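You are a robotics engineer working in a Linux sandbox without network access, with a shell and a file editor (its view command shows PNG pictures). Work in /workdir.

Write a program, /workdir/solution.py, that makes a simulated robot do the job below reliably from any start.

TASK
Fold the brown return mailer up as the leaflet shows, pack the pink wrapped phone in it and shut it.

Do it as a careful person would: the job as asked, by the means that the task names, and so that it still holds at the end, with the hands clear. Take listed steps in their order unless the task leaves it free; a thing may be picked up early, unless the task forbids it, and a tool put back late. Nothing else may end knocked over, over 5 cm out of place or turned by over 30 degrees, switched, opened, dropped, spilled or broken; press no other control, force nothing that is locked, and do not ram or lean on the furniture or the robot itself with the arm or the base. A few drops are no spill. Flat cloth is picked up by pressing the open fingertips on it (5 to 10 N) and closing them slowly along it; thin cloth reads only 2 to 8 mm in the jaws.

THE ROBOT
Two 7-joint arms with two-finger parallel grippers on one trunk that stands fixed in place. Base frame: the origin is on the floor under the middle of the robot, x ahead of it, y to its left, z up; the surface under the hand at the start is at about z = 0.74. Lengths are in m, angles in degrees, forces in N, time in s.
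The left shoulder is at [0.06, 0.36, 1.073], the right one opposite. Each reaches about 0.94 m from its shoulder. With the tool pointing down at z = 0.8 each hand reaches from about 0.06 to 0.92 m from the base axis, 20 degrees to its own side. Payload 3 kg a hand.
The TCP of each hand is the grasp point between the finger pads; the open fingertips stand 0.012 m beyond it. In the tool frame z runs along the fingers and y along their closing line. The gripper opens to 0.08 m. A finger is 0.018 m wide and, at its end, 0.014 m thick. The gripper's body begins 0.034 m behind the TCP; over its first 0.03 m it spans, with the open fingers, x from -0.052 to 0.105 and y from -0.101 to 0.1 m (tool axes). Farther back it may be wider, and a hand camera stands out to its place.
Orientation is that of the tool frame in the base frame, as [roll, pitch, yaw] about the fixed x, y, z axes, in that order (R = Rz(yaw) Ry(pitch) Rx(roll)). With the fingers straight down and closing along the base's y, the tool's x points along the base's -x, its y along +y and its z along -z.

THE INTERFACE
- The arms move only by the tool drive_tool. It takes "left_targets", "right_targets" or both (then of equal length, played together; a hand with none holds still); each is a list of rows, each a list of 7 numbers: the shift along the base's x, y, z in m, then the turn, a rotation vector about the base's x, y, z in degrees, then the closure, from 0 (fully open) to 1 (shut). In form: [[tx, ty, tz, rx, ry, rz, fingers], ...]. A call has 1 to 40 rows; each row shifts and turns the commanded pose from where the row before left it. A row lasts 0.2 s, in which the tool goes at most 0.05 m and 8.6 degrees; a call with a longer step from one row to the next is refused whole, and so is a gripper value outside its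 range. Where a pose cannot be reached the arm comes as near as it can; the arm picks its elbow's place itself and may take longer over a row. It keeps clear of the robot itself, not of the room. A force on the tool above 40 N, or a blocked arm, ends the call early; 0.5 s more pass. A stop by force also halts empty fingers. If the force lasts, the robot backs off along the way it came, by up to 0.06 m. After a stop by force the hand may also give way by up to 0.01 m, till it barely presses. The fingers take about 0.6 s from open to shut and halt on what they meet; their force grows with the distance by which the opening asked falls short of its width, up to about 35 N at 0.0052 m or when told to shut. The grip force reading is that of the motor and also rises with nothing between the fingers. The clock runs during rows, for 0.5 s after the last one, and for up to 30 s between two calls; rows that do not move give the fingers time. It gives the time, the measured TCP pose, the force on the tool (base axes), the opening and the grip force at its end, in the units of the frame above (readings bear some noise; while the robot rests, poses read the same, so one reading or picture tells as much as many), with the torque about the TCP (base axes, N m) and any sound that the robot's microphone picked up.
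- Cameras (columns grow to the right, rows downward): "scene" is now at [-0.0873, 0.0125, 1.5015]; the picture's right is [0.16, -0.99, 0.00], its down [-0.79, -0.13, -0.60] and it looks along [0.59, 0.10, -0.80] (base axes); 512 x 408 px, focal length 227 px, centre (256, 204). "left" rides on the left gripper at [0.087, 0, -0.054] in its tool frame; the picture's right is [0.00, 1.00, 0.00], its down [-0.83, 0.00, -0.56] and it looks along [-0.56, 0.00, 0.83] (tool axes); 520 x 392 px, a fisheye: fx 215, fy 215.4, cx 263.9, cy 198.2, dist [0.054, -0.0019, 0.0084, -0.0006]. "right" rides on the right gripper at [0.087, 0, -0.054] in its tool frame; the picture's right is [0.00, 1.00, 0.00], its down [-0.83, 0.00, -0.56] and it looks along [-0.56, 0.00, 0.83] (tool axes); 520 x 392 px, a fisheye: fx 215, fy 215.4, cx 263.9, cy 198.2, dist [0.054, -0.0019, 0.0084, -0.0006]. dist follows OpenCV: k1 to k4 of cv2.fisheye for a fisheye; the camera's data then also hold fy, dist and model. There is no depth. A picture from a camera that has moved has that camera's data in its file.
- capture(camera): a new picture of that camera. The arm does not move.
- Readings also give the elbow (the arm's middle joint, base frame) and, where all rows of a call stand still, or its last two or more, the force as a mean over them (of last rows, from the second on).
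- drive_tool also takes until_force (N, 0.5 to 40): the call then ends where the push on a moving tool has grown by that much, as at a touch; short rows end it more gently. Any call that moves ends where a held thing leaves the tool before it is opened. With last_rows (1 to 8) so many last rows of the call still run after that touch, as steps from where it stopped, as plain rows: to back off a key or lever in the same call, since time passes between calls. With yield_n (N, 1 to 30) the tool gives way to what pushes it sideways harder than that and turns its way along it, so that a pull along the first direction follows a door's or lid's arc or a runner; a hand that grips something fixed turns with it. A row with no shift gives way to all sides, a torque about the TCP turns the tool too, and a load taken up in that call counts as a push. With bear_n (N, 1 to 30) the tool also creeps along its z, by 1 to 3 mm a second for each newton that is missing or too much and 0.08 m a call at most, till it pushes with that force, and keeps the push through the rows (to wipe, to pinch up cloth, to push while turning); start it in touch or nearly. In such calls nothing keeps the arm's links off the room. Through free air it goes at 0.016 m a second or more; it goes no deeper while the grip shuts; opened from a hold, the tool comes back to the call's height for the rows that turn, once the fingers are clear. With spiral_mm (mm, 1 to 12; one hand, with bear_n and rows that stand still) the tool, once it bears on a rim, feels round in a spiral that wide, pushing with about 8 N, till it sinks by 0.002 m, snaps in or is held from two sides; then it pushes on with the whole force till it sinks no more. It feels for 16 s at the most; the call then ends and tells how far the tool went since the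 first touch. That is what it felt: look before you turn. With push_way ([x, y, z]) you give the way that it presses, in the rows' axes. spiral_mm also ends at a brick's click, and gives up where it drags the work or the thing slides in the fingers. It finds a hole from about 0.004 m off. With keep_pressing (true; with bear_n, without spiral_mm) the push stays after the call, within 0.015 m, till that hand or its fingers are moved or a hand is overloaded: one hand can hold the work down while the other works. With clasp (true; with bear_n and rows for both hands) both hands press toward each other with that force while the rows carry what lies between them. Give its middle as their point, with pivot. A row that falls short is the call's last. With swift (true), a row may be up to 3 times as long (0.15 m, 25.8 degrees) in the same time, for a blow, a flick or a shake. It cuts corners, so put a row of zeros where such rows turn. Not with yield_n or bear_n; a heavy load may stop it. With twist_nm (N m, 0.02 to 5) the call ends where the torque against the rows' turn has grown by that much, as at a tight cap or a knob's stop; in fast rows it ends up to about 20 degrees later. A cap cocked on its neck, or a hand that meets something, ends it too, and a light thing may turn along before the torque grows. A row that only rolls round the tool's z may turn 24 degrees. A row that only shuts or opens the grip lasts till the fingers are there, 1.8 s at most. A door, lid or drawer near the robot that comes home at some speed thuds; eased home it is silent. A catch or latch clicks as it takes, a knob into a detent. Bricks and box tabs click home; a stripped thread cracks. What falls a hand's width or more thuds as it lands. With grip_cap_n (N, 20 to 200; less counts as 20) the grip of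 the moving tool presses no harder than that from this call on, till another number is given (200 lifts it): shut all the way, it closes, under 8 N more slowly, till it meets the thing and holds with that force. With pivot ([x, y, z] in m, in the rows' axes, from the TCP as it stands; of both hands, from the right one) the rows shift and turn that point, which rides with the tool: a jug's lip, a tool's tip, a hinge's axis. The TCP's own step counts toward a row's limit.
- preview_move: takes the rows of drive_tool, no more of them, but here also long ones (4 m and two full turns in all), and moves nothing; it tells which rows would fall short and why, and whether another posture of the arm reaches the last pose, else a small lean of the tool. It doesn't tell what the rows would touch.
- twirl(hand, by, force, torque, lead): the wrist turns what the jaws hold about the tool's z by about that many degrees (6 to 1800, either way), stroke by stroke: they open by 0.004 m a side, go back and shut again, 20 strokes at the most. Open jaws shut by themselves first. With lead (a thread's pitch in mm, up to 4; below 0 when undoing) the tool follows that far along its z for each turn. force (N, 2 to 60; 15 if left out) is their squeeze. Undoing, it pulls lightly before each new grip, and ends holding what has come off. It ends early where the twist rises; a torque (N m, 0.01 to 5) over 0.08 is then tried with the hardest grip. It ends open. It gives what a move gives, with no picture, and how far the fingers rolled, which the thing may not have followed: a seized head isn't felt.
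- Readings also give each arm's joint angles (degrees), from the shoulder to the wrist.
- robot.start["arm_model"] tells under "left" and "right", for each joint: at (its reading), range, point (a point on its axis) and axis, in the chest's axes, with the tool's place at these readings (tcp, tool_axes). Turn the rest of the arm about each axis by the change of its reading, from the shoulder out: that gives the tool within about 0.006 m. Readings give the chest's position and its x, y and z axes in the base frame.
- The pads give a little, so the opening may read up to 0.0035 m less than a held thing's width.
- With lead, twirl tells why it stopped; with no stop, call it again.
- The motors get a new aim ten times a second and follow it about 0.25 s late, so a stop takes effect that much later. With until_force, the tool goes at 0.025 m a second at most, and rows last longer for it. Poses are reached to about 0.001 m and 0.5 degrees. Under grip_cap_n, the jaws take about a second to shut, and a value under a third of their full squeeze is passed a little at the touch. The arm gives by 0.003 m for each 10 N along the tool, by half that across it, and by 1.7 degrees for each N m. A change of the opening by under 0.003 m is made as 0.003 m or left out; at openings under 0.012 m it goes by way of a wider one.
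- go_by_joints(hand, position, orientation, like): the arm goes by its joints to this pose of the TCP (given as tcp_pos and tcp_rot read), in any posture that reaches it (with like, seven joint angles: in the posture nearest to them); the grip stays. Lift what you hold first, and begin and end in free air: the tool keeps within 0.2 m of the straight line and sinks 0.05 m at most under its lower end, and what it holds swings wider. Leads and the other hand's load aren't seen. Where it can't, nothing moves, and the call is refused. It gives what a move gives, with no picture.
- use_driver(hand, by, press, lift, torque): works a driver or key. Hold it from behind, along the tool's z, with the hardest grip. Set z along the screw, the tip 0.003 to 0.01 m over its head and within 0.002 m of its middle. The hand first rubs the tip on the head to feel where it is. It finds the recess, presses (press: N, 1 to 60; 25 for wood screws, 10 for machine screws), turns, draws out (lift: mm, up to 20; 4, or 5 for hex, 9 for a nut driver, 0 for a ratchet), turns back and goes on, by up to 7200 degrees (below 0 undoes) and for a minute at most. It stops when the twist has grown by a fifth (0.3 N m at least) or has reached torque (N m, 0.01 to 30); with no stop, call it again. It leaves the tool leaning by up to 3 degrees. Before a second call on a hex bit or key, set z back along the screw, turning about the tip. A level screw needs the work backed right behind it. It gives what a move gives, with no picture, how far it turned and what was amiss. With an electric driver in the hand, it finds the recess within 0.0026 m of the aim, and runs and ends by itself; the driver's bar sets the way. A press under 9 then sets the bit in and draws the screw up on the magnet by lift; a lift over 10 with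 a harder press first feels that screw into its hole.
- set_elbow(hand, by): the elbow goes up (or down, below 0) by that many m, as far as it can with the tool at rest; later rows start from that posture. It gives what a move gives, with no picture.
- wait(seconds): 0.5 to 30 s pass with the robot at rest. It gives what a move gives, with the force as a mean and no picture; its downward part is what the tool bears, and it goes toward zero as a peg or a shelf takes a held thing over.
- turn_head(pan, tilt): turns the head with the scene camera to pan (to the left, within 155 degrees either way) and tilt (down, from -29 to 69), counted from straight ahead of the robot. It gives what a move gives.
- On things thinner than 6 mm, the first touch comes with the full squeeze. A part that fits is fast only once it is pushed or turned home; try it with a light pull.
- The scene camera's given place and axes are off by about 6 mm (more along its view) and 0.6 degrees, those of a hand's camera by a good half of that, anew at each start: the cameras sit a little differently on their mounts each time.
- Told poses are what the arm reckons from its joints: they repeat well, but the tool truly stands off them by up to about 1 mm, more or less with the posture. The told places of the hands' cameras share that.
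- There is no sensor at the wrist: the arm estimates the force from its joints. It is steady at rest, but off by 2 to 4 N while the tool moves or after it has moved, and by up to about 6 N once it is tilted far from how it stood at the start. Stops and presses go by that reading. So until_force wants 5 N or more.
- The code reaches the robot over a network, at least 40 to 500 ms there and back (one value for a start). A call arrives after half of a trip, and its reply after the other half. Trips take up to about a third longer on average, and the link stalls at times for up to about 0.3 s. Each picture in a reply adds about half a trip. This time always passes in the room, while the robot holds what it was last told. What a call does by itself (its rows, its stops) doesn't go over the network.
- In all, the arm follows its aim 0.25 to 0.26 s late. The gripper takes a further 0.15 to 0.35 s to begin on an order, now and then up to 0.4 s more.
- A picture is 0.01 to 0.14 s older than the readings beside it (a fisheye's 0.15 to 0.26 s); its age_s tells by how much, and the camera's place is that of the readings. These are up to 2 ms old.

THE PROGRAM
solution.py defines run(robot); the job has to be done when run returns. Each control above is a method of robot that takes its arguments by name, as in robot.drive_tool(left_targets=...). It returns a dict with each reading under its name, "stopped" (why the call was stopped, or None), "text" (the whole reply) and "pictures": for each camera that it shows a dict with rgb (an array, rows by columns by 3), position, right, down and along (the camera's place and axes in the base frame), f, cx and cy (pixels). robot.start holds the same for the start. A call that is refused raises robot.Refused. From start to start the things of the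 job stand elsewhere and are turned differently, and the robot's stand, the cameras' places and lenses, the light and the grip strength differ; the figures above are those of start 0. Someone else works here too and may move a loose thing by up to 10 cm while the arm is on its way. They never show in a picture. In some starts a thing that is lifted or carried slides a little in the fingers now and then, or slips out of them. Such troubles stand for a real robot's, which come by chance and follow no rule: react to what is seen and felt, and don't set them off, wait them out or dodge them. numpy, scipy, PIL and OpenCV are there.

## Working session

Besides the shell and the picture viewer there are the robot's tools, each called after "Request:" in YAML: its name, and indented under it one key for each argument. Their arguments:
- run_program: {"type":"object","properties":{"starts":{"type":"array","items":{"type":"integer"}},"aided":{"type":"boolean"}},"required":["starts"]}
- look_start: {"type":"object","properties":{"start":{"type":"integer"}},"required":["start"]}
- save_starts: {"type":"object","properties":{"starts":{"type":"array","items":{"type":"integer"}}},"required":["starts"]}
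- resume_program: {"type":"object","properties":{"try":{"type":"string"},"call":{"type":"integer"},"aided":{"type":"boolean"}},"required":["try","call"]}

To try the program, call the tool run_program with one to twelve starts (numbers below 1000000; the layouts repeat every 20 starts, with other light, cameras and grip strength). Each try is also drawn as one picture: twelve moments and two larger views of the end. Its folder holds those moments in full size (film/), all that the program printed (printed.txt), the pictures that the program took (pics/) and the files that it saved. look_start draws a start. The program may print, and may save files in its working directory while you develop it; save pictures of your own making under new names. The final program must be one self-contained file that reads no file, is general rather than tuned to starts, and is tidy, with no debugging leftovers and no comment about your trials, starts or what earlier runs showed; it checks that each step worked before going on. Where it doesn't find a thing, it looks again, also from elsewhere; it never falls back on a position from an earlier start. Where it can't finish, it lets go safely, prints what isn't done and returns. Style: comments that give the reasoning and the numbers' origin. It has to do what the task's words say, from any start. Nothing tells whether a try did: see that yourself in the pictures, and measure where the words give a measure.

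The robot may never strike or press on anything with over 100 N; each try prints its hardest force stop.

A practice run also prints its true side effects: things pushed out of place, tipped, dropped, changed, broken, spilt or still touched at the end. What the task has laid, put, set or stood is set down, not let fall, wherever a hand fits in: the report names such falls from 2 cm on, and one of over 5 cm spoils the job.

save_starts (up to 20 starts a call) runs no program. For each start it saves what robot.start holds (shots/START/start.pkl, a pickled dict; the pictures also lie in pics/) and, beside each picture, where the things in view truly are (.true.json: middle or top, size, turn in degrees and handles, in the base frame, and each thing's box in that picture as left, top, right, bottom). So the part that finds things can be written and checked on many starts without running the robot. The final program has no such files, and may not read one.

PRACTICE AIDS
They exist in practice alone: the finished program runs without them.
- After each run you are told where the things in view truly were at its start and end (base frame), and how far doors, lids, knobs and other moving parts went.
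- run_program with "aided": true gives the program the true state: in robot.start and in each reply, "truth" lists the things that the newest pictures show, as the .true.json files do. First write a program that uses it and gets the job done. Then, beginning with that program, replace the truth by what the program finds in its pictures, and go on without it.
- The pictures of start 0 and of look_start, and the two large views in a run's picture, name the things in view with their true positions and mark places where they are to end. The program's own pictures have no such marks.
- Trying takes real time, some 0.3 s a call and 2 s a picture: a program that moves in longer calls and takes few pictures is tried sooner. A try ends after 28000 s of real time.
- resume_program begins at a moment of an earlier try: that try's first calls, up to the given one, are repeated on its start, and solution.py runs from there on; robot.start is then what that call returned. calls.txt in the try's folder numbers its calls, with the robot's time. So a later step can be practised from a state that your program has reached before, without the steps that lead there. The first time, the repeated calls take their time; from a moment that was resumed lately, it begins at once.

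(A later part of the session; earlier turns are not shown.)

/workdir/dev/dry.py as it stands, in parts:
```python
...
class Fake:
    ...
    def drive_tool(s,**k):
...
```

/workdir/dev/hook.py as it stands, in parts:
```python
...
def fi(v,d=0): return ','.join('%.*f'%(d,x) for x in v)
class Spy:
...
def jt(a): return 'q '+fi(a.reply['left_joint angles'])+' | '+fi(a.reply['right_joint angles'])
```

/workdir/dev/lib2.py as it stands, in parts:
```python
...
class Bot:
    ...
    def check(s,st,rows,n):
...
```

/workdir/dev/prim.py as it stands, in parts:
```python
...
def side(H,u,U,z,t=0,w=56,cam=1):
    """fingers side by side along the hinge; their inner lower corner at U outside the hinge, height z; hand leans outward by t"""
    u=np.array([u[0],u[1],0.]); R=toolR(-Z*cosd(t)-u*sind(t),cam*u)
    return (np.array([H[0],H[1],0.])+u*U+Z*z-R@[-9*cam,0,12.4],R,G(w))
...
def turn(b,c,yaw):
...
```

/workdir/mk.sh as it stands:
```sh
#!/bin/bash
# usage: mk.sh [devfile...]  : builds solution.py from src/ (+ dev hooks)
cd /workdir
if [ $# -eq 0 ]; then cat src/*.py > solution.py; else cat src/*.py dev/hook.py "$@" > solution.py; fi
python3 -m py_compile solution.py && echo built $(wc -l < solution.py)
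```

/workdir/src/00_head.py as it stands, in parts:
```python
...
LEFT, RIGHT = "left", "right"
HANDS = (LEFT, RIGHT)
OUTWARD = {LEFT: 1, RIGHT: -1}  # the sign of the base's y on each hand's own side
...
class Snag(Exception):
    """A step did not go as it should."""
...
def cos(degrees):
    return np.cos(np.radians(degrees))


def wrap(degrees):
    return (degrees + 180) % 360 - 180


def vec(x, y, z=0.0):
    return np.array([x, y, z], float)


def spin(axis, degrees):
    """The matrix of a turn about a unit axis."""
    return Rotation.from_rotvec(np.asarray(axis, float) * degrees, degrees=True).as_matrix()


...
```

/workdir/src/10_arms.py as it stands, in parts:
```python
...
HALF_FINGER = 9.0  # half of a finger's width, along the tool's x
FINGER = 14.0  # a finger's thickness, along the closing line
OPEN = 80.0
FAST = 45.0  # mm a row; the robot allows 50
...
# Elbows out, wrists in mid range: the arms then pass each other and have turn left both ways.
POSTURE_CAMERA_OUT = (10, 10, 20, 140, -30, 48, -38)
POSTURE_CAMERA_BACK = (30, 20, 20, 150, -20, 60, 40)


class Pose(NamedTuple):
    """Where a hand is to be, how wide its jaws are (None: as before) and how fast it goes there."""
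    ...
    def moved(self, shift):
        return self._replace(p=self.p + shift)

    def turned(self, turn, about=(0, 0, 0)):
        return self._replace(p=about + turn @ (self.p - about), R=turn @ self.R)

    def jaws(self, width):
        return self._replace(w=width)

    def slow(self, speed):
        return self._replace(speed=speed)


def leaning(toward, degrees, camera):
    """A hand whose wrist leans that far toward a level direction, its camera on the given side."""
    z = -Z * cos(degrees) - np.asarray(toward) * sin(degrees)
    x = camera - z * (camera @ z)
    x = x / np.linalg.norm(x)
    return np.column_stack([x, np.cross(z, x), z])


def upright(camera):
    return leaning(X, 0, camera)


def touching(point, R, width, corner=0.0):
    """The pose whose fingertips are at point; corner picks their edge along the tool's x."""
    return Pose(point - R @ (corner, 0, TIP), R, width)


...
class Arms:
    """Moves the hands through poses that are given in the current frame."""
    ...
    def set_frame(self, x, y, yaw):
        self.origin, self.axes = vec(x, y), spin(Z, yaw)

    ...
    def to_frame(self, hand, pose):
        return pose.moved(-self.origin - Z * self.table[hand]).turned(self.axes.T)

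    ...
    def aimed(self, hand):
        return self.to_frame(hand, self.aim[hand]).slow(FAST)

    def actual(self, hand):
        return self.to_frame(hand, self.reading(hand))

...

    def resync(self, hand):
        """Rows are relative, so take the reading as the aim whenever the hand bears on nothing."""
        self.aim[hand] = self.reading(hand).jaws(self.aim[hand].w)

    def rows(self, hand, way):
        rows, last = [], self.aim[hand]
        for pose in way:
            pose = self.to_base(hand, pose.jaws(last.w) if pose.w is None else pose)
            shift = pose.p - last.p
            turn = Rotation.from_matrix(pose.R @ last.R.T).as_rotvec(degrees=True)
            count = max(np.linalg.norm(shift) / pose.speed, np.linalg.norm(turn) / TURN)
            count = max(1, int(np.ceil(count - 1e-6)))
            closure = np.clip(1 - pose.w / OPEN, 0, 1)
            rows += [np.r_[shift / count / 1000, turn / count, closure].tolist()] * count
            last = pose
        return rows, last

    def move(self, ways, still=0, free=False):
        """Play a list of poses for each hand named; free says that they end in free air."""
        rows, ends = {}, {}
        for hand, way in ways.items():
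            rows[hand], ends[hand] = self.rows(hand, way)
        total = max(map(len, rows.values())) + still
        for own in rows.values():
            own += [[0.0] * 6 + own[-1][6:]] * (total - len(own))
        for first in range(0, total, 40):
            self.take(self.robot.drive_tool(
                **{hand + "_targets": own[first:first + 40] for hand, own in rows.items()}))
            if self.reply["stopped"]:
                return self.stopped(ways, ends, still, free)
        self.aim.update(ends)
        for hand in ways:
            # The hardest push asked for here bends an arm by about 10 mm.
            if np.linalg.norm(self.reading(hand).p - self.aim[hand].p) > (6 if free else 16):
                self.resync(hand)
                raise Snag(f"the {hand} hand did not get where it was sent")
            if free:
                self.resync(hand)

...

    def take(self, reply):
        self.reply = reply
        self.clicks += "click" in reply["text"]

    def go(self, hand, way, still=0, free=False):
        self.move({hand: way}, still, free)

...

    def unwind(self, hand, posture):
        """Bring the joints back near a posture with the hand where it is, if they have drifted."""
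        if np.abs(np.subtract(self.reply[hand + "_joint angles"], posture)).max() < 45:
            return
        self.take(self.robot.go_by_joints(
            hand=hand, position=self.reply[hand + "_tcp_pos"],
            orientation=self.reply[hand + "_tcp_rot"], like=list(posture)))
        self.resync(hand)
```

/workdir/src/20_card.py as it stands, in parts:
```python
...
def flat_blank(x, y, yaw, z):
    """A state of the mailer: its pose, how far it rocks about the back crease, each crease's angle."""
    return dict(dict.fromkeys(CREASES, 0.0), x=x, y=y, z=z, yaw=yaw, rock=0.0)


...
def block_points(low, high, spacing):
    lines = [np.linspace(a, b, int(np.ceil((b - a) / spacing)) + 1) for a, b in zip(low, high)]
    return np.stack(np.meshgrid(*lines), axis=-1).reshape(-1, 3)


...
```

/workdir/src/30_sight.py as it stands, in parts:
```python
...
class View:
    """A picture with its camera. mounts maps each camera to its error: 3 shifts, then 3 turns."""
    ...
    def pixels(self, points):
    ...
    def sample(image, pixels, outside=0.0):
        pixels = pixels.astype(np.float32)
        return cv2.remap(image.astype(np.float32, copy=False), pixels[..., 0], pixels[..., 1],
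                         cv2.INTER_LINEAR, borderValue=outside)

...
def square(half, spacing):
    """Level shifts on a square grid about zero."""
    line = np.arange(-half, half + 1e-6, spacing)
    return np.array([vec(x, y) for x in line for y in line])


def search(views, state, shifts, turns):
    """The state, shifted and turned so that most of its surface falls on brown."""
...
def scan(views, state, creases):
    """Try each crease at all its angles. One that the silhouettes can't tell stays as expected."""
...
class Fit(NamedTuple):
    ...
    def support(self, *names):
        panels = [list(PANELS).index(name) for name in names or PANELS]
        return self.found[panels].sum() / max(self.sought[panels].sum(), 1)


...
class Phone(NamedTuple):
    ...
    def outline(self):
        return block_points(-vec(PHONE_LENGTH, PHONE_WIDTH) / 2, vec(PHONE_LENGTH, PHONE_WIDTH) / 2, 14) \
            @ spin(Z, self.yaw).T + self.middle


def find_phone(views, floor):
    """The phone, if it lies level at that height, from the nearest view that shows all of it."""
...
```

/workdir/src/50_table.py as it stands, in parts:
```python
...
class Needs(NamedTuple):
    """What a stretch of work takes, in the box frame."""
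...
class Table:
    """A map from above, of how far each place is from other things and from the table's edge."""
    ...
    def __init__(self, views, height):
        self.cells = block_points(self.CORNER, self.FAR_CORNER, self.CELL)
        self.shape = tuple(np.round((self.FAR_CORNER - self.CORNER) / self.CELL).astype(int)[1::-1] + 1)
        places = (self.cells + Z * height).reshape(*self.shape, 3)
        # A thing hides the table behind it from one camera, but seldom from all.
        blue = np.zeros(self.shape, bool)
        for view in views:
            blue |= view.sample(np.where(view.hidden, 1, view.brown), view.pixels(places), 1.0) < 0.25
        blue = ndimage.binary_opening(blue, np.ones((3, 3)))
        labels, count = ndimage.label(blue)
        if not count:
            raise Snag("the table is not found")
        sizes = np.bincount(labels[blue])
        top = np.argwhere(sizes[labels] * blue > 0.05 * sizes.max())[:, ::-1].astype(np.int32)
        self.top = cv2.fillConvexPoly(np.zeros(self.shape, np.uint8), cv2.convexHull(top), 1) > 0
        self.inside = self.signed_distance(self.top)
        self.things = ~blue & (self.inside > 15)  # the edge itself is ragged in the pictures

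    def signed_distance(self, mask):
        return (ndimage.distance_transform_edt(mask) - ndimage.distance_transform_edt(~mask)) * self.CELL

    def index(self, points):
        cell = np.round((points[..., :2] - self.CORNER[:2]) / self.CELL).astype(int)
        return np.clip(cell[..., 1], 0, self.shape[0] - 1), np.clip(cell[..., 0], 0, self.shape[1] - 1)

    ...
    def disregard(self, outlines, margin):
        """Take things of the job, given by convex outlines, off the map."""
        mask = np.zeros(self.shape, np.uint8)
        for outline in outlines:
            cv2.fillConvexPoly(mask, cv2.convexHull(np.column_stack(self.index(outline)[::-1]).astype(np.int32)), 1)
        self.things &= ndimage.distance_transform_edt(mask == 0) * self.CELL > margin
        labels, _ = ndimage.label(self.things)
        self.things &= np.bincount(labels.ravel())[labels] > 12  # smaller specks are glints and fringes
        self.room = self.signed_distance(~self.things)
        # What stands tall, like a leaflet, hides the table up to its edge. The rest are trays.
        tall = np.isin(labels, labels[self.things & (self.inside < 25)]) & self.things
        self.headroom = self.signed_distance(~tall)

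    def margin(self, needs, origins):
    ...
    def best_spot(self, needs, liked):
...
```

View /workdir/tmp/b.png

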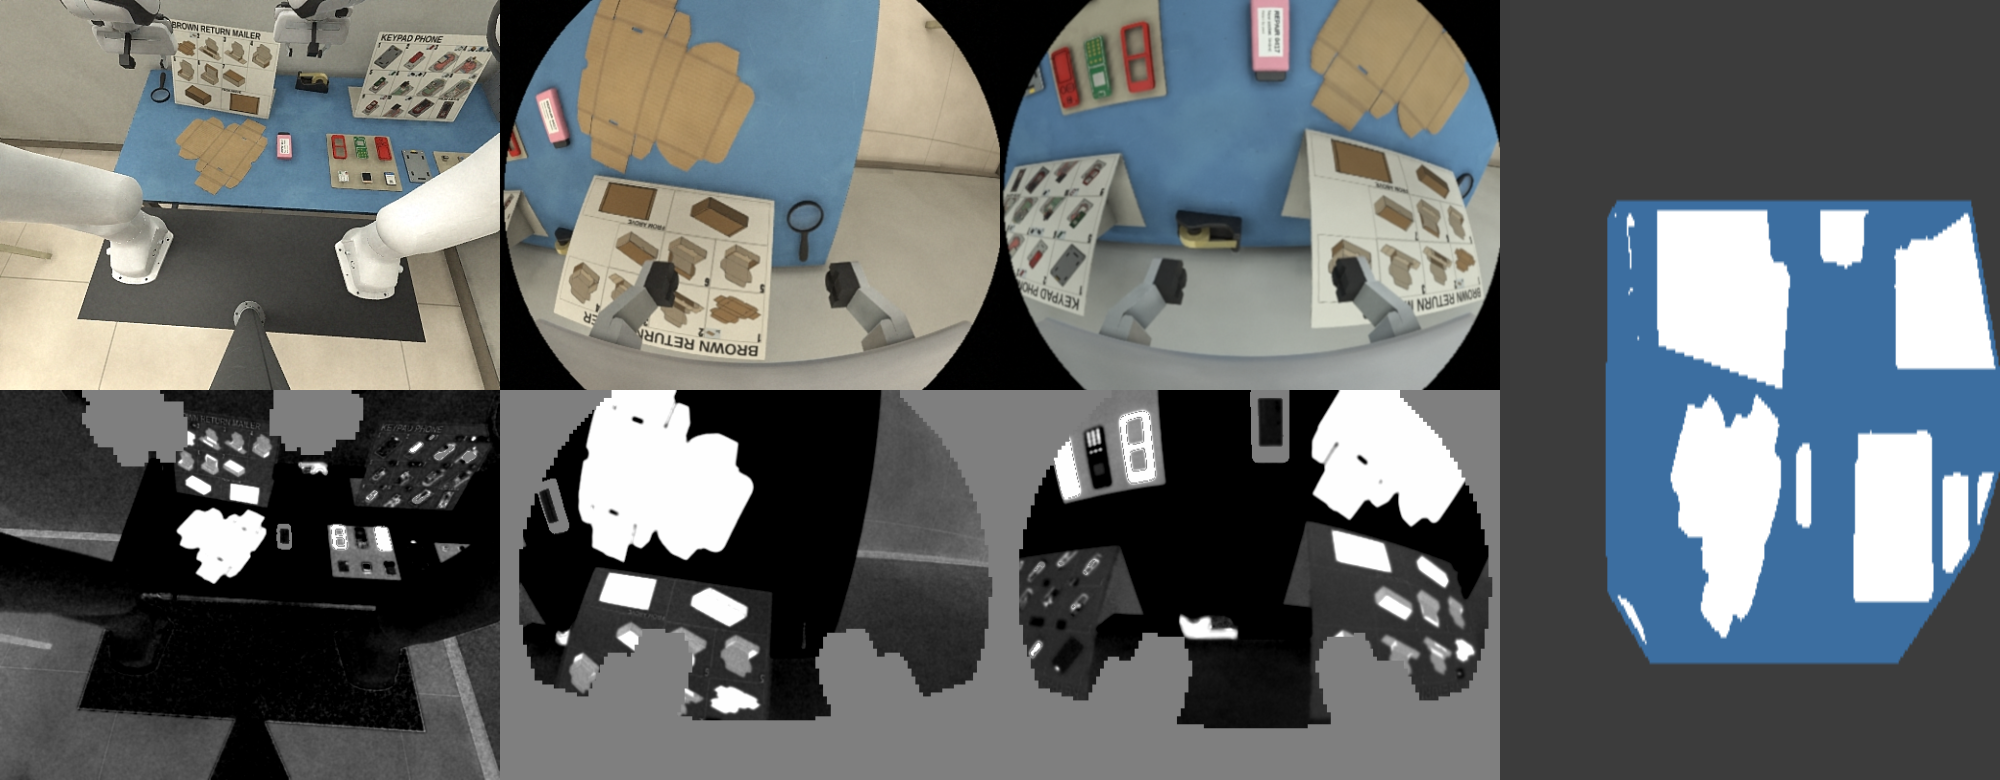

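```bash
cd /workdir; python3 - <<'E'
s=open('src/50_table.py').read()
s=s.replace('''        # What stands tall, like a leaflet, hides the table up to its edge. The rest are trays.
        tall = np.isin(labels, labels[self.things & (self.inside < 25)]) & self.things
        self.headroom = self.signed_distance(~tall)
''','''        # What stands tall, like a leaflet, hides the table up to its far edge. The rest are trays.
        at_far_edge = self.things & (self.inside[self.index(self.cells + 45 * X)] < 0)
        self.headroom = self.signed_distance(~(np.isin(labels, labels[at_far_edge]) & self.things))
''')
s=s.replace('''        self.cells = block_points(self.CORNER, self.FAR_CORNER, self.CELL)
        self.shape = tuple(np.round((self.FAR_CORNER - self.CORNER) / self.CELL).astype(int)[1::-1] + 1)
        places = (self.cells + Z * height).reshape(*self.shape, 3)
''','''        self.shape = tuple(np.round((self.FAR_CORNER - self.CORNER) / self.CELL).astype(int)[1::-1] + 1)
        self.cells = block_points(self.CORNER, self.FAR_CORNER, self.CELL).reshape(*self.shape, 3)
        places = self.cells + Z * height
''')
open('src/50_table.py','w').write(s)

s=open('src/10_arms.py').read()
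s=s.replace('''    def turned(self, turn, about=(0, 0, 0)):''','''    def at_least(self, height):
        return self.moved(Z * max(height - self.p[2], 0))

    def backed(self, distance):
        """Drawn back along the fingers."""
        return self.moved(-distance * self.R[:, 2])

    def turned(self, turn, about=(0, 0, 0)):''')
a=s.index('    def resync(self, hand):'); b=s.index('    def rows(self')
s=s[:a]+'''    def miss(self, hand):
        """How far the hand is from its aim; a degree counts as 2 mm."""
        reading, aim = self.reading(hand), self.aim[hand]
        return max(np.linalg.norm(reading.p - aim.p), 2 * np.degrees(Rotation.from_matrix(reading.R @ aim.R.T).magnitude()))

    def resync(self, hand):
        """Rows are relative to the robot's own aim, which a stop sets back to where the hand is."""
        self.aim[hand] = self.reading(hand).jaws(self.aim[hand].w)

'''+s[b:]
a=s.index('    def move(self, ways'); b=s.index('    def take(self')
s=s[:a]+'''    def move(self, ways, still=0):
        """Play a list of poses for each hand named, then stand still for so many rows."""
        rows, ends = {}, {}
        for hand, way in ways.items():
            rows[hand], ends[hand] = self.rows(hand, way)
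        total = max(map(len, rows.values())) + still
        for own in rows.values():
            own += [[0.0] * 6 + own[-1][6:]] * (total - len(own))
        for first in range(0, total, 40):
            self.take(self.robot.drive_tool(
                **{hand + "_targets": own[first:first + 40] for hand, own in rows.items()}))
            if self.reply["stopped"]:
                return self.stopped(ways, ends, still)
        self.aim.update(ends)
        # The hardest push asked for here bends an arm by about 10 mm.
        short = [hand for hand in ways if self.miss(hand) > 18]
        for hand in short:
            self.resync(hand)
        if short:
            raise Snag(f"the {short[0]} hand did not get where it was sent")

    def stopped(self, ways, ends, still):
        for hand in ways:
            self.aim[hand] = self.reading(hand).jaws(ends[hand].w)
        # Card that gives way between closing jaws is reported as lost, though nothing was held.
        rest = max(np.linalg.norm(ends[hand].p - self.aim[hand].p) for hand in ways)
        if "left the tool" not in self.reply["stopped"] or rest > 15:
            raise Snag(self.reply["stopped"])
        self.move({hand: [way[-1].slow(5)] for hand, way in ways.items()}, still)

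    def reach(self, ways):
        """A move that ends in free air, where the hands have to arrive within 2.5 mm."""
        self.move(ways, still=2)
        for _ in range(2):
            short = [hand for hand in ways if self.miss(hand) > 2.5]
            if not short:
                return
            for hand in short:
                self.resync(hand)
            self.move({hand: ways[hand][-1:] for hand in short}, still=2)
        raise Snag("a hand cannot reach its place")

'''+s[b:]
s=s.replace('''    def go(self, hand, way, still=0, free=False):
        self.move({hand: way}, still, free)''','''    def go(self, hand, way, still=0):
        self.move({hand: way}, still)''')
a=s.index('    def unwind(')
s=s[:a]+'''    def wound_up(self, hand):
        """Whether the rolls of upper arm and forearm have drifted far from the posture wanted."""
        return np.abs(np.subtract(self.reply[hand + "_joint angles"], POSTURE)[[2, 4]]).max() > 50

    def unwind(self, hand):
        self.take(self.robot.go_by_joints(
            hand=hand, position=self.reply[hand + "_tcp_pos"],
            orientation=self.reply[hand + "_tcp_rot"], like=list(POSTURE)))
        self.resync(hand)


'''
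s=s.replace('''POSTURE_CAMERA_OUT = (10, 10, 20, 140, -30, 48, -38)
POSTURE_CAMERA_BACK = (30, 20, 20, 150, -20, 60, 40)
''','''POSTURE = (10, 10, 20, 140, -30, 48, -38)
''')
open('src/10_arms.py','w').write(s)
E
cat > src/60_watch.py <<'E'
# ---------------------------------------------------------------------------------------------
# Keeping track of the mailer and the phone
# ---------------------------------------------------------------------------------------------

# In the base frame: over the leaflets' 265 mm, and out of the head camera's view of the work.
REST = {hand: Pose(vec(430, 380 * OUTWARD[hand], 335), upright(OUTWARD[hand] * Y), OPEN) for hand in HANDS}
PLACE = {"x": 15.0, "y": 15.0, "yaw": 6.0}  # prior standard deviations of the mailer's pose
CAMERAS = ("scene", LEFT, RIGHT)


def lookouts(swing):
    """Both hands over the mailer, their cameras swung from the outside toward the robot."""
    cameras = {hand: spin(Z, OUTWARD[hand] * swing) @ Y * OUTWARD[hand] for hand in HANDS}
    return {hand: Pose(vec(0, 160 * OUTWARD[hand], TRAVEL), leaning(camera, 12, camera), OPEN)
            for hand, camera in cameras.items()}


def apart(state, other):
    """How far two poses of the mailer differ; a degree counts as 3 mm, as at its rim."""
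    return max(np.hypot(state["x"] - other["x"], state["y"] - other["y"]), 3 * abs(wrap(state["yaw"] - other["yaw"])))


class Watch:
    """Finds the mailer and the phone, and keeps the arms' frame on the mailer."""

    def __init__(self, robot):
        self.robot, self.arms = robot, Arms(robot)
        self.mounts = {camera: np.zeros(6) for camera in CAMERAS}
        self.table = self.box = self.phone = None
        self.loose = set()  # the creases that may have turned since the last look
        self.views = []

    def capture(self, cameras=CAMERAS):
        hands = {hand: self.arms.reading(hand) for hand in HANDS}
        self.views = [View(camera, self.robot.capture(camera=camera)["pictures"][camera], hands, self.mounts)
                      for camera in cameras]
        return self.views

    def believe(self, state):
        self.box = state
        self.arms.set_frame(state["x"], state["y"], state["yaw"])

    def expect(self, angles):
        """Note what a step should make of these creases, for the next look to check."""
        self.box = dict(self.box, **angles)
        self.loose |= set(angles)

    def fly(self, targets):
        """Straight up, across over the lid, and straight down."""
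        self.arms.reach({hand: [self.arms.aimed(hand).at_least(TRAVEL), target.at_least(TRAVEL), target]
                         for hand, target in targets.items()})

    def fly_in_base(self, targets):
        self.fly({hand: self.arms.to_frame(hand, pose.moved(Z * self.arms.table[hand]))
                  for hand, pose in targets.items()})

    def rest(self, hands=HANDS):
        self.fly_in_base({hand: REST[hand] for hand in hands})

    def look_out(self, swing):
        poses = lookouts(swing)
        middle = rim(self.box)[0].mean(0)
        origin = self.table.best_spot(Needs(0, np.zeros((0, 3)), list(poses.items()), []),
                                      vec(max(middle[0], 400), middle[1]))
        self.fly_in_base({hand: pose.moved(origin) for hand, pose in poses.items()})
        return self.capture()

    def survey(self):
        """Find the blank, the phone and the free part of the table, and calibrate the cameras."""
        arms = self.arms
        # The hands may start over a leaflet, so they draw back before they turn.
        arms.set_frame(0, 0, 0)
        arms.reach({hand: [arms.aimed(hand)._replace(p=vec(430, arms.aimed(hand).p[1], 335)), REST[hand]]
                    for hand in HANDS})
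        for hand in HANDS:
            arms.unwind(hand)
        wide = self.find_blank()
        near = self.look_out(0)
        self.believe(fit(near, self.box, PLACE).state)
        self.feel_table()
        near += self.look_out(90)
        for mount in self.mounts.values():
            mount[:] = 0
        height = np.mean(list(arms.table.values()))
        result = fit(wide + near, dict(self.box, z=height), PLACE, (10, 7, 5, 3, 3, 3, 3), calibrate=True)
        if result.support() < 0.8:
            raise Snag("the blank was moved while it was being measured")
        self.believe(result.state)
        self.map_table(wide + near)

    def find_blank(self):
        views, height = [], self.arms.table[LEFT]
        for pan in (8, 35, -20):
            self.arms.take(self.robot.turn_head(pan=pan, tilt=56))
            views += self.capture()
            table = Table(views, height)
            cells = table.cells[::2, ::2][table.things[::2, ::2]]
            cells = cells[views[-3].sample(views[-3].evidence, views[-3].pixels(cells + Z * height)[None])[0] > 0]
            if not len(cells):
                continue
            state = search(views[-3:-2], flat_blank(0, 0, 0, height), cells, np.arange(-180, 180, 6))
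            state = search(views, state, square(15, 5), np.arange(-6, 7, 3))
            result = fit(views, state, PLACE, (10, 7, 5, 3, 3, 3), calibrate=True)
            self.phone = find_phone(views, height)
            if result.support() > 0.7 and self.phone:
                self.believe(result.state)
                self.map_table(views)
                return views
        raise Snag("the flat mailer and the phone are not both to be seen")

    def map_table(self, views):
        self.table = Table(views, self.box["z"])
        self.table.disregard(np.split(rim(self.box)[0], RIM_STARTS), 12)
        self.table.disregard([self.phone.outline()], 20)

    def feel_table(self):
        """Each arm errs by a millimetre, a third of the card's edge; so each touches the card."""
        arms = self.arms
        # On the base panel and the lid, or on the base's two ends, whichever lie more side by side.
        pair = (vec(0, -30), vec(0, 150)) if abs(cos(self.box["yaw"])) > 0.7 else (vec(-90, 20), vec(90, 20))
        poses = {}
        for hand, point in zip(HANDS, sorted(pair, key=lambda point: -(arms.axes @ point)[1])):
            outward = (point - np.mean(pair, axis=0)) / 90
            poses[hand] = touching(point + 2 * HALF_CARD * Z, leaning(outward, 8, outward), 0, HALF_FINGER)
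        self.fly({hand: pose.moved(Z * 60) for hand, pose in poses.items()})
        arms.move({hand: [pose.moved(Z * 20).slow(20)] for hand, pose in poses.items()})
        for height in np.arange(7.5, -16, -2.5):
            arms.move({hand: [pose.moved(Z * height).slow(4)] for hand, pose in poses.items()}, still=1)
            felt = {hand: arms.actual(hand).p[2] - pose.p[2] for hand, pose in poses.items()}
            if min(felt.values()) > height + 2:
                for hand in HANDS:
                    arms.table[hand] += felt[hand] + PAD_GIVE
                return
        raise Snag("the fingers do not meet the card")

    def locate(self, views):
        """Fit the mailer from where it should be, or else from wherever it is found nearby."""
        spread = dict(PLACE, **{crease: 15.0 if crease in self.loose else 2.0 for crease in CREASES})
        loose = [crease for crease in CREASES if crease in self.loose]
        for reach in (40, 140):
            state = search(views, self.box, square(reach, reach / 14), np.linspace(-1, 1, 13) * reach / 4)
            state = fit(views, state, PLACE, (10, 7)).state
            result = fit(views, scan(views, state, loose), spread)
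            if result.support() > 0.7:
                return result
        return None

    def look(self):
        for hand in HANDS:
            if self.arms.wound_up(hand):
                self.rest([hand])
                self.arms.unwind(hand)
        for swing in (0, 60):
            result = self.locate(self.look_out(swing))
            if result:
                self.believe(result.state)
                self.loose.clear()
                self.phone = find_phone(self.views, self.box["z"]) or self.phone
                return
        raise Snag("the mailer is not to be seen where it should be")

    def approach(self, targets):
        """Fly to just short of the card and make sure, from close by, that it is still there."""
        self.fly(targets)
        result = fit(self.capture(), self.box, dict(x=3.0, y=3.0, yaw=1.0), (7, 5, 3, 3))
        if result.support() < 0.5 or apart(result.state, self.box) > 6:
            raise Snag("the mailer has been moved")
        self.believe(result.state)

    def carry(self, poses, way, speed, turn):
        """Take hands that hold the mailer along poses (x, y, yaw) of it, at mm and degrees a row."""
        places = [np.array([self.box["x"], self.box["y"], self.box["yaw"]])]
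        for place in way:
            change = place - places[-1]
            change[2] = wrap(change[2])
            count = int(np.ceil(max(np.hypot(*change[:2]) / speed, abs(change[2]) / turn)))
            places += list(places[-1] + np.outer(np.arange(1, count + 1) / max(count, 1), change))
        self.arms.set_frame(0, 0, 0)
        self.box = dict(self.box, **dict(zip(PLACE, places[-1])))
        try:
            self.arms.move({hand: [pose.turned(spin(Z, yaw)).moved(vec(x, y)) for x, y, yaw in places]
                            for hand, pose in poses.items()})
        finally:
            self.believe(self.box)


E
sed -i 's/^OPEN = 80.0$/PAD_GIVE = 0.3  # by how much fingertips and card yield to a light touch\nOPEN = 80.0/' src/10_arms.py
cat > dev/t2.py <<'E'
def run(robot):
    robot=Spy(robot); w=Watch(robot)
    w.survey()
    m=robot.T['brown return mailer']; tp=robot.T['pink wrapped phone']; s=w.box
    print('blank',fi([s['x']-1000*m['centre'][0],s['y']-1000*m['centre'][1],wrap(s['yaw']-m['yaw'])],1),'tab',fi(w.arms.table.values(),1),'ph',fi(w.phone.middle[:2]-np.multiply(tp['centre'][:2],1000)),jt(w.arms),'t',w.arms.reply['t'])
    import pickle; w.robot=w.arms.robot=None; w.views=[]; w.arms.reply=None
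    pickle.dump(dict(box=w.box,phone=tuple(w.phone),table=w.table.__dict__,mounts=w.mounts),open('survey.pkl','wb'))
E
./mk.sh dev/t2.py
```

```text
built 1306
```

Request:
run_program:
  starts: [2,15]
  aided: true

```text
start 2: the program ran to its end; ended at 34 s after 23 calls; force stops 0; side effects: none; picture: runs/086_start2/film.png
truly, at the start (base frame, m): brown return mailer middle [0.411, 0.101, 0.741], turned -28.0 degrees; pink wrapped phone middle [0.456, -0.101, 0.751], turned 1.0 degrees; brown return mailer inside top [0.413, 0.105, 0.743], turned -28.0 degrees; brown return mailer tuck flap middle [0.513, 0.291, 0.741], turned to -0.0 degrees (shut 90.0, open 0.0); brown return mailer lid middle [0.48, 0.231, 0.741], turned to -0.0 degrees (shut 90.0, open 0.0); brown return mailer left lid wing middle [0.395, 0.278, 0.741], turned to 0.0 degrees (shut 90.0, open 0.0); brown return mailer right inner wall middle [0.558, 0.023, 0.741], turned to 0.0 degrees (shut 90.0, open 0.0); brown return mailer right front ear middle [0.476, -0.015, 0.741], turned to -0.0 degrees (shut 90.0, open 0.0); brown return mailer right wall top middle [0.536, 0.035, 0.741], turned to 0.0 degrees (shut 90.0, open 0.0); brown return mailer right lid wing middle [0.567, 0.186, 0.741], turned to 0.0 degrees (shut 90.0, open 0.0); brown return mailer right outer wall middle [0.513, 0.047, 0.741], turned to -0.0 degrees (shut 90.0, open 0.0); brown return mailer back wall middle [0.446, 0.167, 0.741], turned to -0.0 degrees (shut 90.0, open 0.0); leaflet middle [0.726, 0.158, 0.873], turned -99.0 degrees; brown return mailer left back ear middle [0.347, 0.218, 0.741], turned to 0.0 degrees (shut 90.0, open 0.0); red front shell middle [0.464, -0.318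, 0.751], turned -90.0 degrees; tape dispenser middle [0.81, -0.23, 0.776], turned -98.0 degrees
truly, at the end (base frame, m): brown return mailer middle [0.411, 0.101, 0.742], turned -28.0 degrees; pink wrapped phone middle [0.456, -0.101, 0.751], turned 1.0 degrees; brown return mailer inside top [0.413, 0.105, 0.743], turned -28.0 degrees; brown return mailer left lid wing middle [0.395, 0.278, 0.742], turned to 0.0 degrees (shut 90.0, open 0.0); brown return mailer right front ear middle [0.476, -0.015, 0.742], turned to 0.0 degrees (shut 90.0, open 0.0); brown return mailer front wall middle [0.376, 0.036, 0.742], turned to 0.0 degrees (shut 90.0, open 0.0); brown return mailer tuck flap middle [0.513, 0.291, 0.742], turned to 0.0 degrees (shut 90.0, open 0.0); brown return mailer lid middle [0.48, 0.231, 0.742], turned to 0.0 degrees (shut 90.0, open 0.0); brown return mailer right outer wall middle [0.513, 0.047, 0.742], turned to 0.0 degrees (shut 90.0, open 0.0); brown return mailer left back ear middle [0.347, 0.218, 0.742], turned to 0.0 degrees (shut 90.0, open 0.0); brown return mailer right wall top middle [0.536, 0.035, 0.742], turned to -0.0 degrees (shut 90.0, open 0.0); brown return mailer back wall middle [0.446, 0.167, 0.742], turned to -0.0 degrees (shut 90.0, open 0.0); brown return mailer right inner wall middle [0.558, 0.023, 0.742], turned to -0.0 degrees (shut 90.0, open 0.0); brown return mailer right back ear middle [0.544, 0.113, 0.742], turned to 0.0 degrees (shut 90.0, open 0.0); brown return mailer right lid wing middle [0.567, 0.186, 0.742], turned to 0.0 degrees (shut 90.0, open 0.0); brown return mailer left outer wall middle [0.309, 0.156, 0.742], turned to 0.0 degrees (shut 90.0, open 0.0)
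truly, parts that move: brown return mailer tuck flap turns from 90 (shut) to 0 (open) degrees: -0 at the start, -0 to -0 on the way, 0 at the end; brown return mailer lid turns from 90 (shut) to 0 (open) degrees: -0 at the start, -0 to -0 on the way, 0 at the end; brown return mailer left lid wing turns from 90 (shut) to 0 (open) degrees: 0 at the start, 0 to 0 on the way, 0 at the end; brown return mailer right inner wall turns from 90 (shut) to 0 (open) degrees: 0 at the start, 0 to 0 on the way, -0 at the end; brown return mailer right front ear turns from 90 (shut) to 0 (open) degrees: -0 at the start, -0 to -0 on the way, 0 at the end; brown return mailer right wall top turns from 90 (shut) to 0 (open) degrees: 0 at the start, 0 to 0 on the way, -0 at the end; brown return mailer right lid wing turns from 90 (shut) to 0 (open) degrees: 0 at the start, 0 to 0 on the way, 0 at the end; brown return mailer right outer wall turns from 90 (shut) to 0 (open) degrees: -0 at the start, -0 to -0 on the way, 0 at the end
blank 0.0,0.0,-0.1 tab 739.8,740.0 ph -1,1 q 10,-25,-1,166,-5,27,14 | 49,-2,-5,141,-16,33,57 t 32.4

start 15: the program ran to its end; ended at 33 s after 23 calls; force stops 0; side effects: none; picture: runs/086_start15/film.png
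truly, at the start (base frame, m): brown return mailer middle [0.594, 0.06, 0.741], turned 30.0 degrees; pink wrapped phone middle [0.818, -0.062, 0.751], turned 150.0 degrees; brown return mailer inside top [0.592, 0.064, 0.743], turned 30.0 degrees; brown return mailer tuck flap middle [0.487, 0.247, 0.741], turned to -0.0 degrees (shut 90.0, open 0.0); brown return mailer lid middle [0.521, 0.187, 0.741], turned to -0.0 degrees (shut 90.0, open 0.0); brown return mailer left lid wing middle [0.435, 0.14, 0.741], turned to 0.0 degrees (shut 90.0, open 0.0); brown return mailer back wall middle [0.557, 0.125, 0.741], turned to -0.0 degrees (shut 90.0, open 0.0); brown return mailer right lid wing middle [0.605, 0.237, 0.741], turned to 0.0 degrees (shut 90.0, open 0.0); brown return mailer left back ear middle [0.461, 0.067, 0.741], turned to 0.0 degrees (shut 90.0, open 0.0); brown return mailer right back ear middle [0.655, 0.179, 0.741], turned to 0.0 degrees (shut 90.0, open 0.0); brown return mailer left outer wall middle [0.493, 0.002, 0.741], turned to -0.0 degrees (shut 90.0, open 0.0); brown return mailer left wall top middle [0.471, -0.011, 0.741], turned to -0.0 degrees (shut 90.0, open 0.0); brown return mailer left inner wall middle [0.449, -0.023, 0.741], turned to -0.0 degrees (shut 90.0, open 0.0); brown return mailer right outer wall middle [0.694, 0.118, 0.741], turned to -0.0 degrees (shut 90.0, open 0.0); brown return mailer right wall top middle [0.717, 0.131, 0.741], turned to 0.0 degrees (shut 90.0, open 0.0); brown return mailer front wall middle [0.631, -0.004, 0.741], turned to 0.0 degrees (shut 90.0, open 0.0)
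truly, at the end (base frame, m): brown return mailer middle [0.594, 0.06, 0.742], turned 30.0 degrees; pink wrapped phone middle [0.818, -0.062, 0.751], turned 150.0 degrees; brown return mailer inside top [0.592, 0.064, 0.743], turned 30.0 degrees; brown return mailer left front ear middle [0.534, -0.059, 0.742], turned to 0.0 degrees (shut 90.0, open 0.0); brown return mailer right lid wing middle [0.605, 0.237, 0.742], turned to 0.0 degrees (shut 90.0, open 0.0); brown return mailer front wall middle [0.631, -0.004, 0.741], turned to 0.0 degrees (shut 90.0, open 0.0); brown return mailer lid middle [0.521, 0.187, 0.741], turned to 0.0 degrees (shut 90.0, open 0.0); brown return mailer tuck flap middle [0.487, 0.247, 0.742], turned to 0.0 degrees (shut 90.0, open 0.0); brown return mailer left outer wall middle [0.494, 0.002, 0.742], turned to 0.0 degrees (shut 90.0, open 0.0); brown return mailer right back ear middle [0.655, 0.179, 0.742], turned to 0.0 degrees (shut 90.0, open 0.0); brown return mailer left wall top middle [0.471, -0.011, 0.742], turned to -0.0 degrees (shut 90.0, open 0.0); brown return mailer left inner wall middle [0.45, -0.023, 0.742], turned to -0.0 degrees (shut 90.0, open 0.0); brown return mailer back wall middle [0.557, 0.125, 0.742], turned to -0.0 degrees (shut 90.0, open 0.0); brown return mailer left back ear middle [0.461, 0.067, 0.742], turned to 0.0 degrees (shut 90.0, open 0.0); brown return mailer left lid wing middle [0.435, 0.14, 0.742], turned to 0.0 degrees (shut 90.0, open 0.0); brown return mailer right outer wall middle [0.695, 0.118, 0.742], turned to 0.0 degrees (shut 90.0, open 0.0)
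truly, parts that move: brown return mailer tuck flap turns from 90 (shut) to 0 (open) degrees: -0 at the start, -0 to -0 on the way, 0 at the end; brown return mailer lid turns from 90 (shut) to 0 (open) degrees: -0 at the start, -0 to -0 on the way, 0 at the end; brown return mailer left lid wing turns from 90 (shut) to 0 (open) degrees: 0 at the start, 0 to 0 on the way, 0 at the end; brown return mailer back wall turns from 90 (shut) to 0 (open) degrees: -0 at the start, -0 to -0 on the way, -0 at the end; brown return mailer right lid wing turns from 90 (shut) to 0 (open) degrees: 0 at the start, 0 to 0 on the way, 0 at the end; brown return mailer left back ear turns from 90 (shut) to 0 (open) degrees: 0 at the start, 0 to 0 on the way, 0 at the end; brown return mailer right back ear turns from 90 (shut) to 0 (open) degrees: 0 at the start, 0 to 0 on the way, 0 at the end; brown return mailer left outer wall turns from 90 (shut) to 0 (open) degrees: -0 at the start, -0 to -0 on the way, 0 at the end
blank 0.4,1.0,0.2 tab 739.9,739.5 ph -4,-1 q 21,1,-9,140,-5,28,16 | 64,13,-33,125,2,34,30 t 31.3
```

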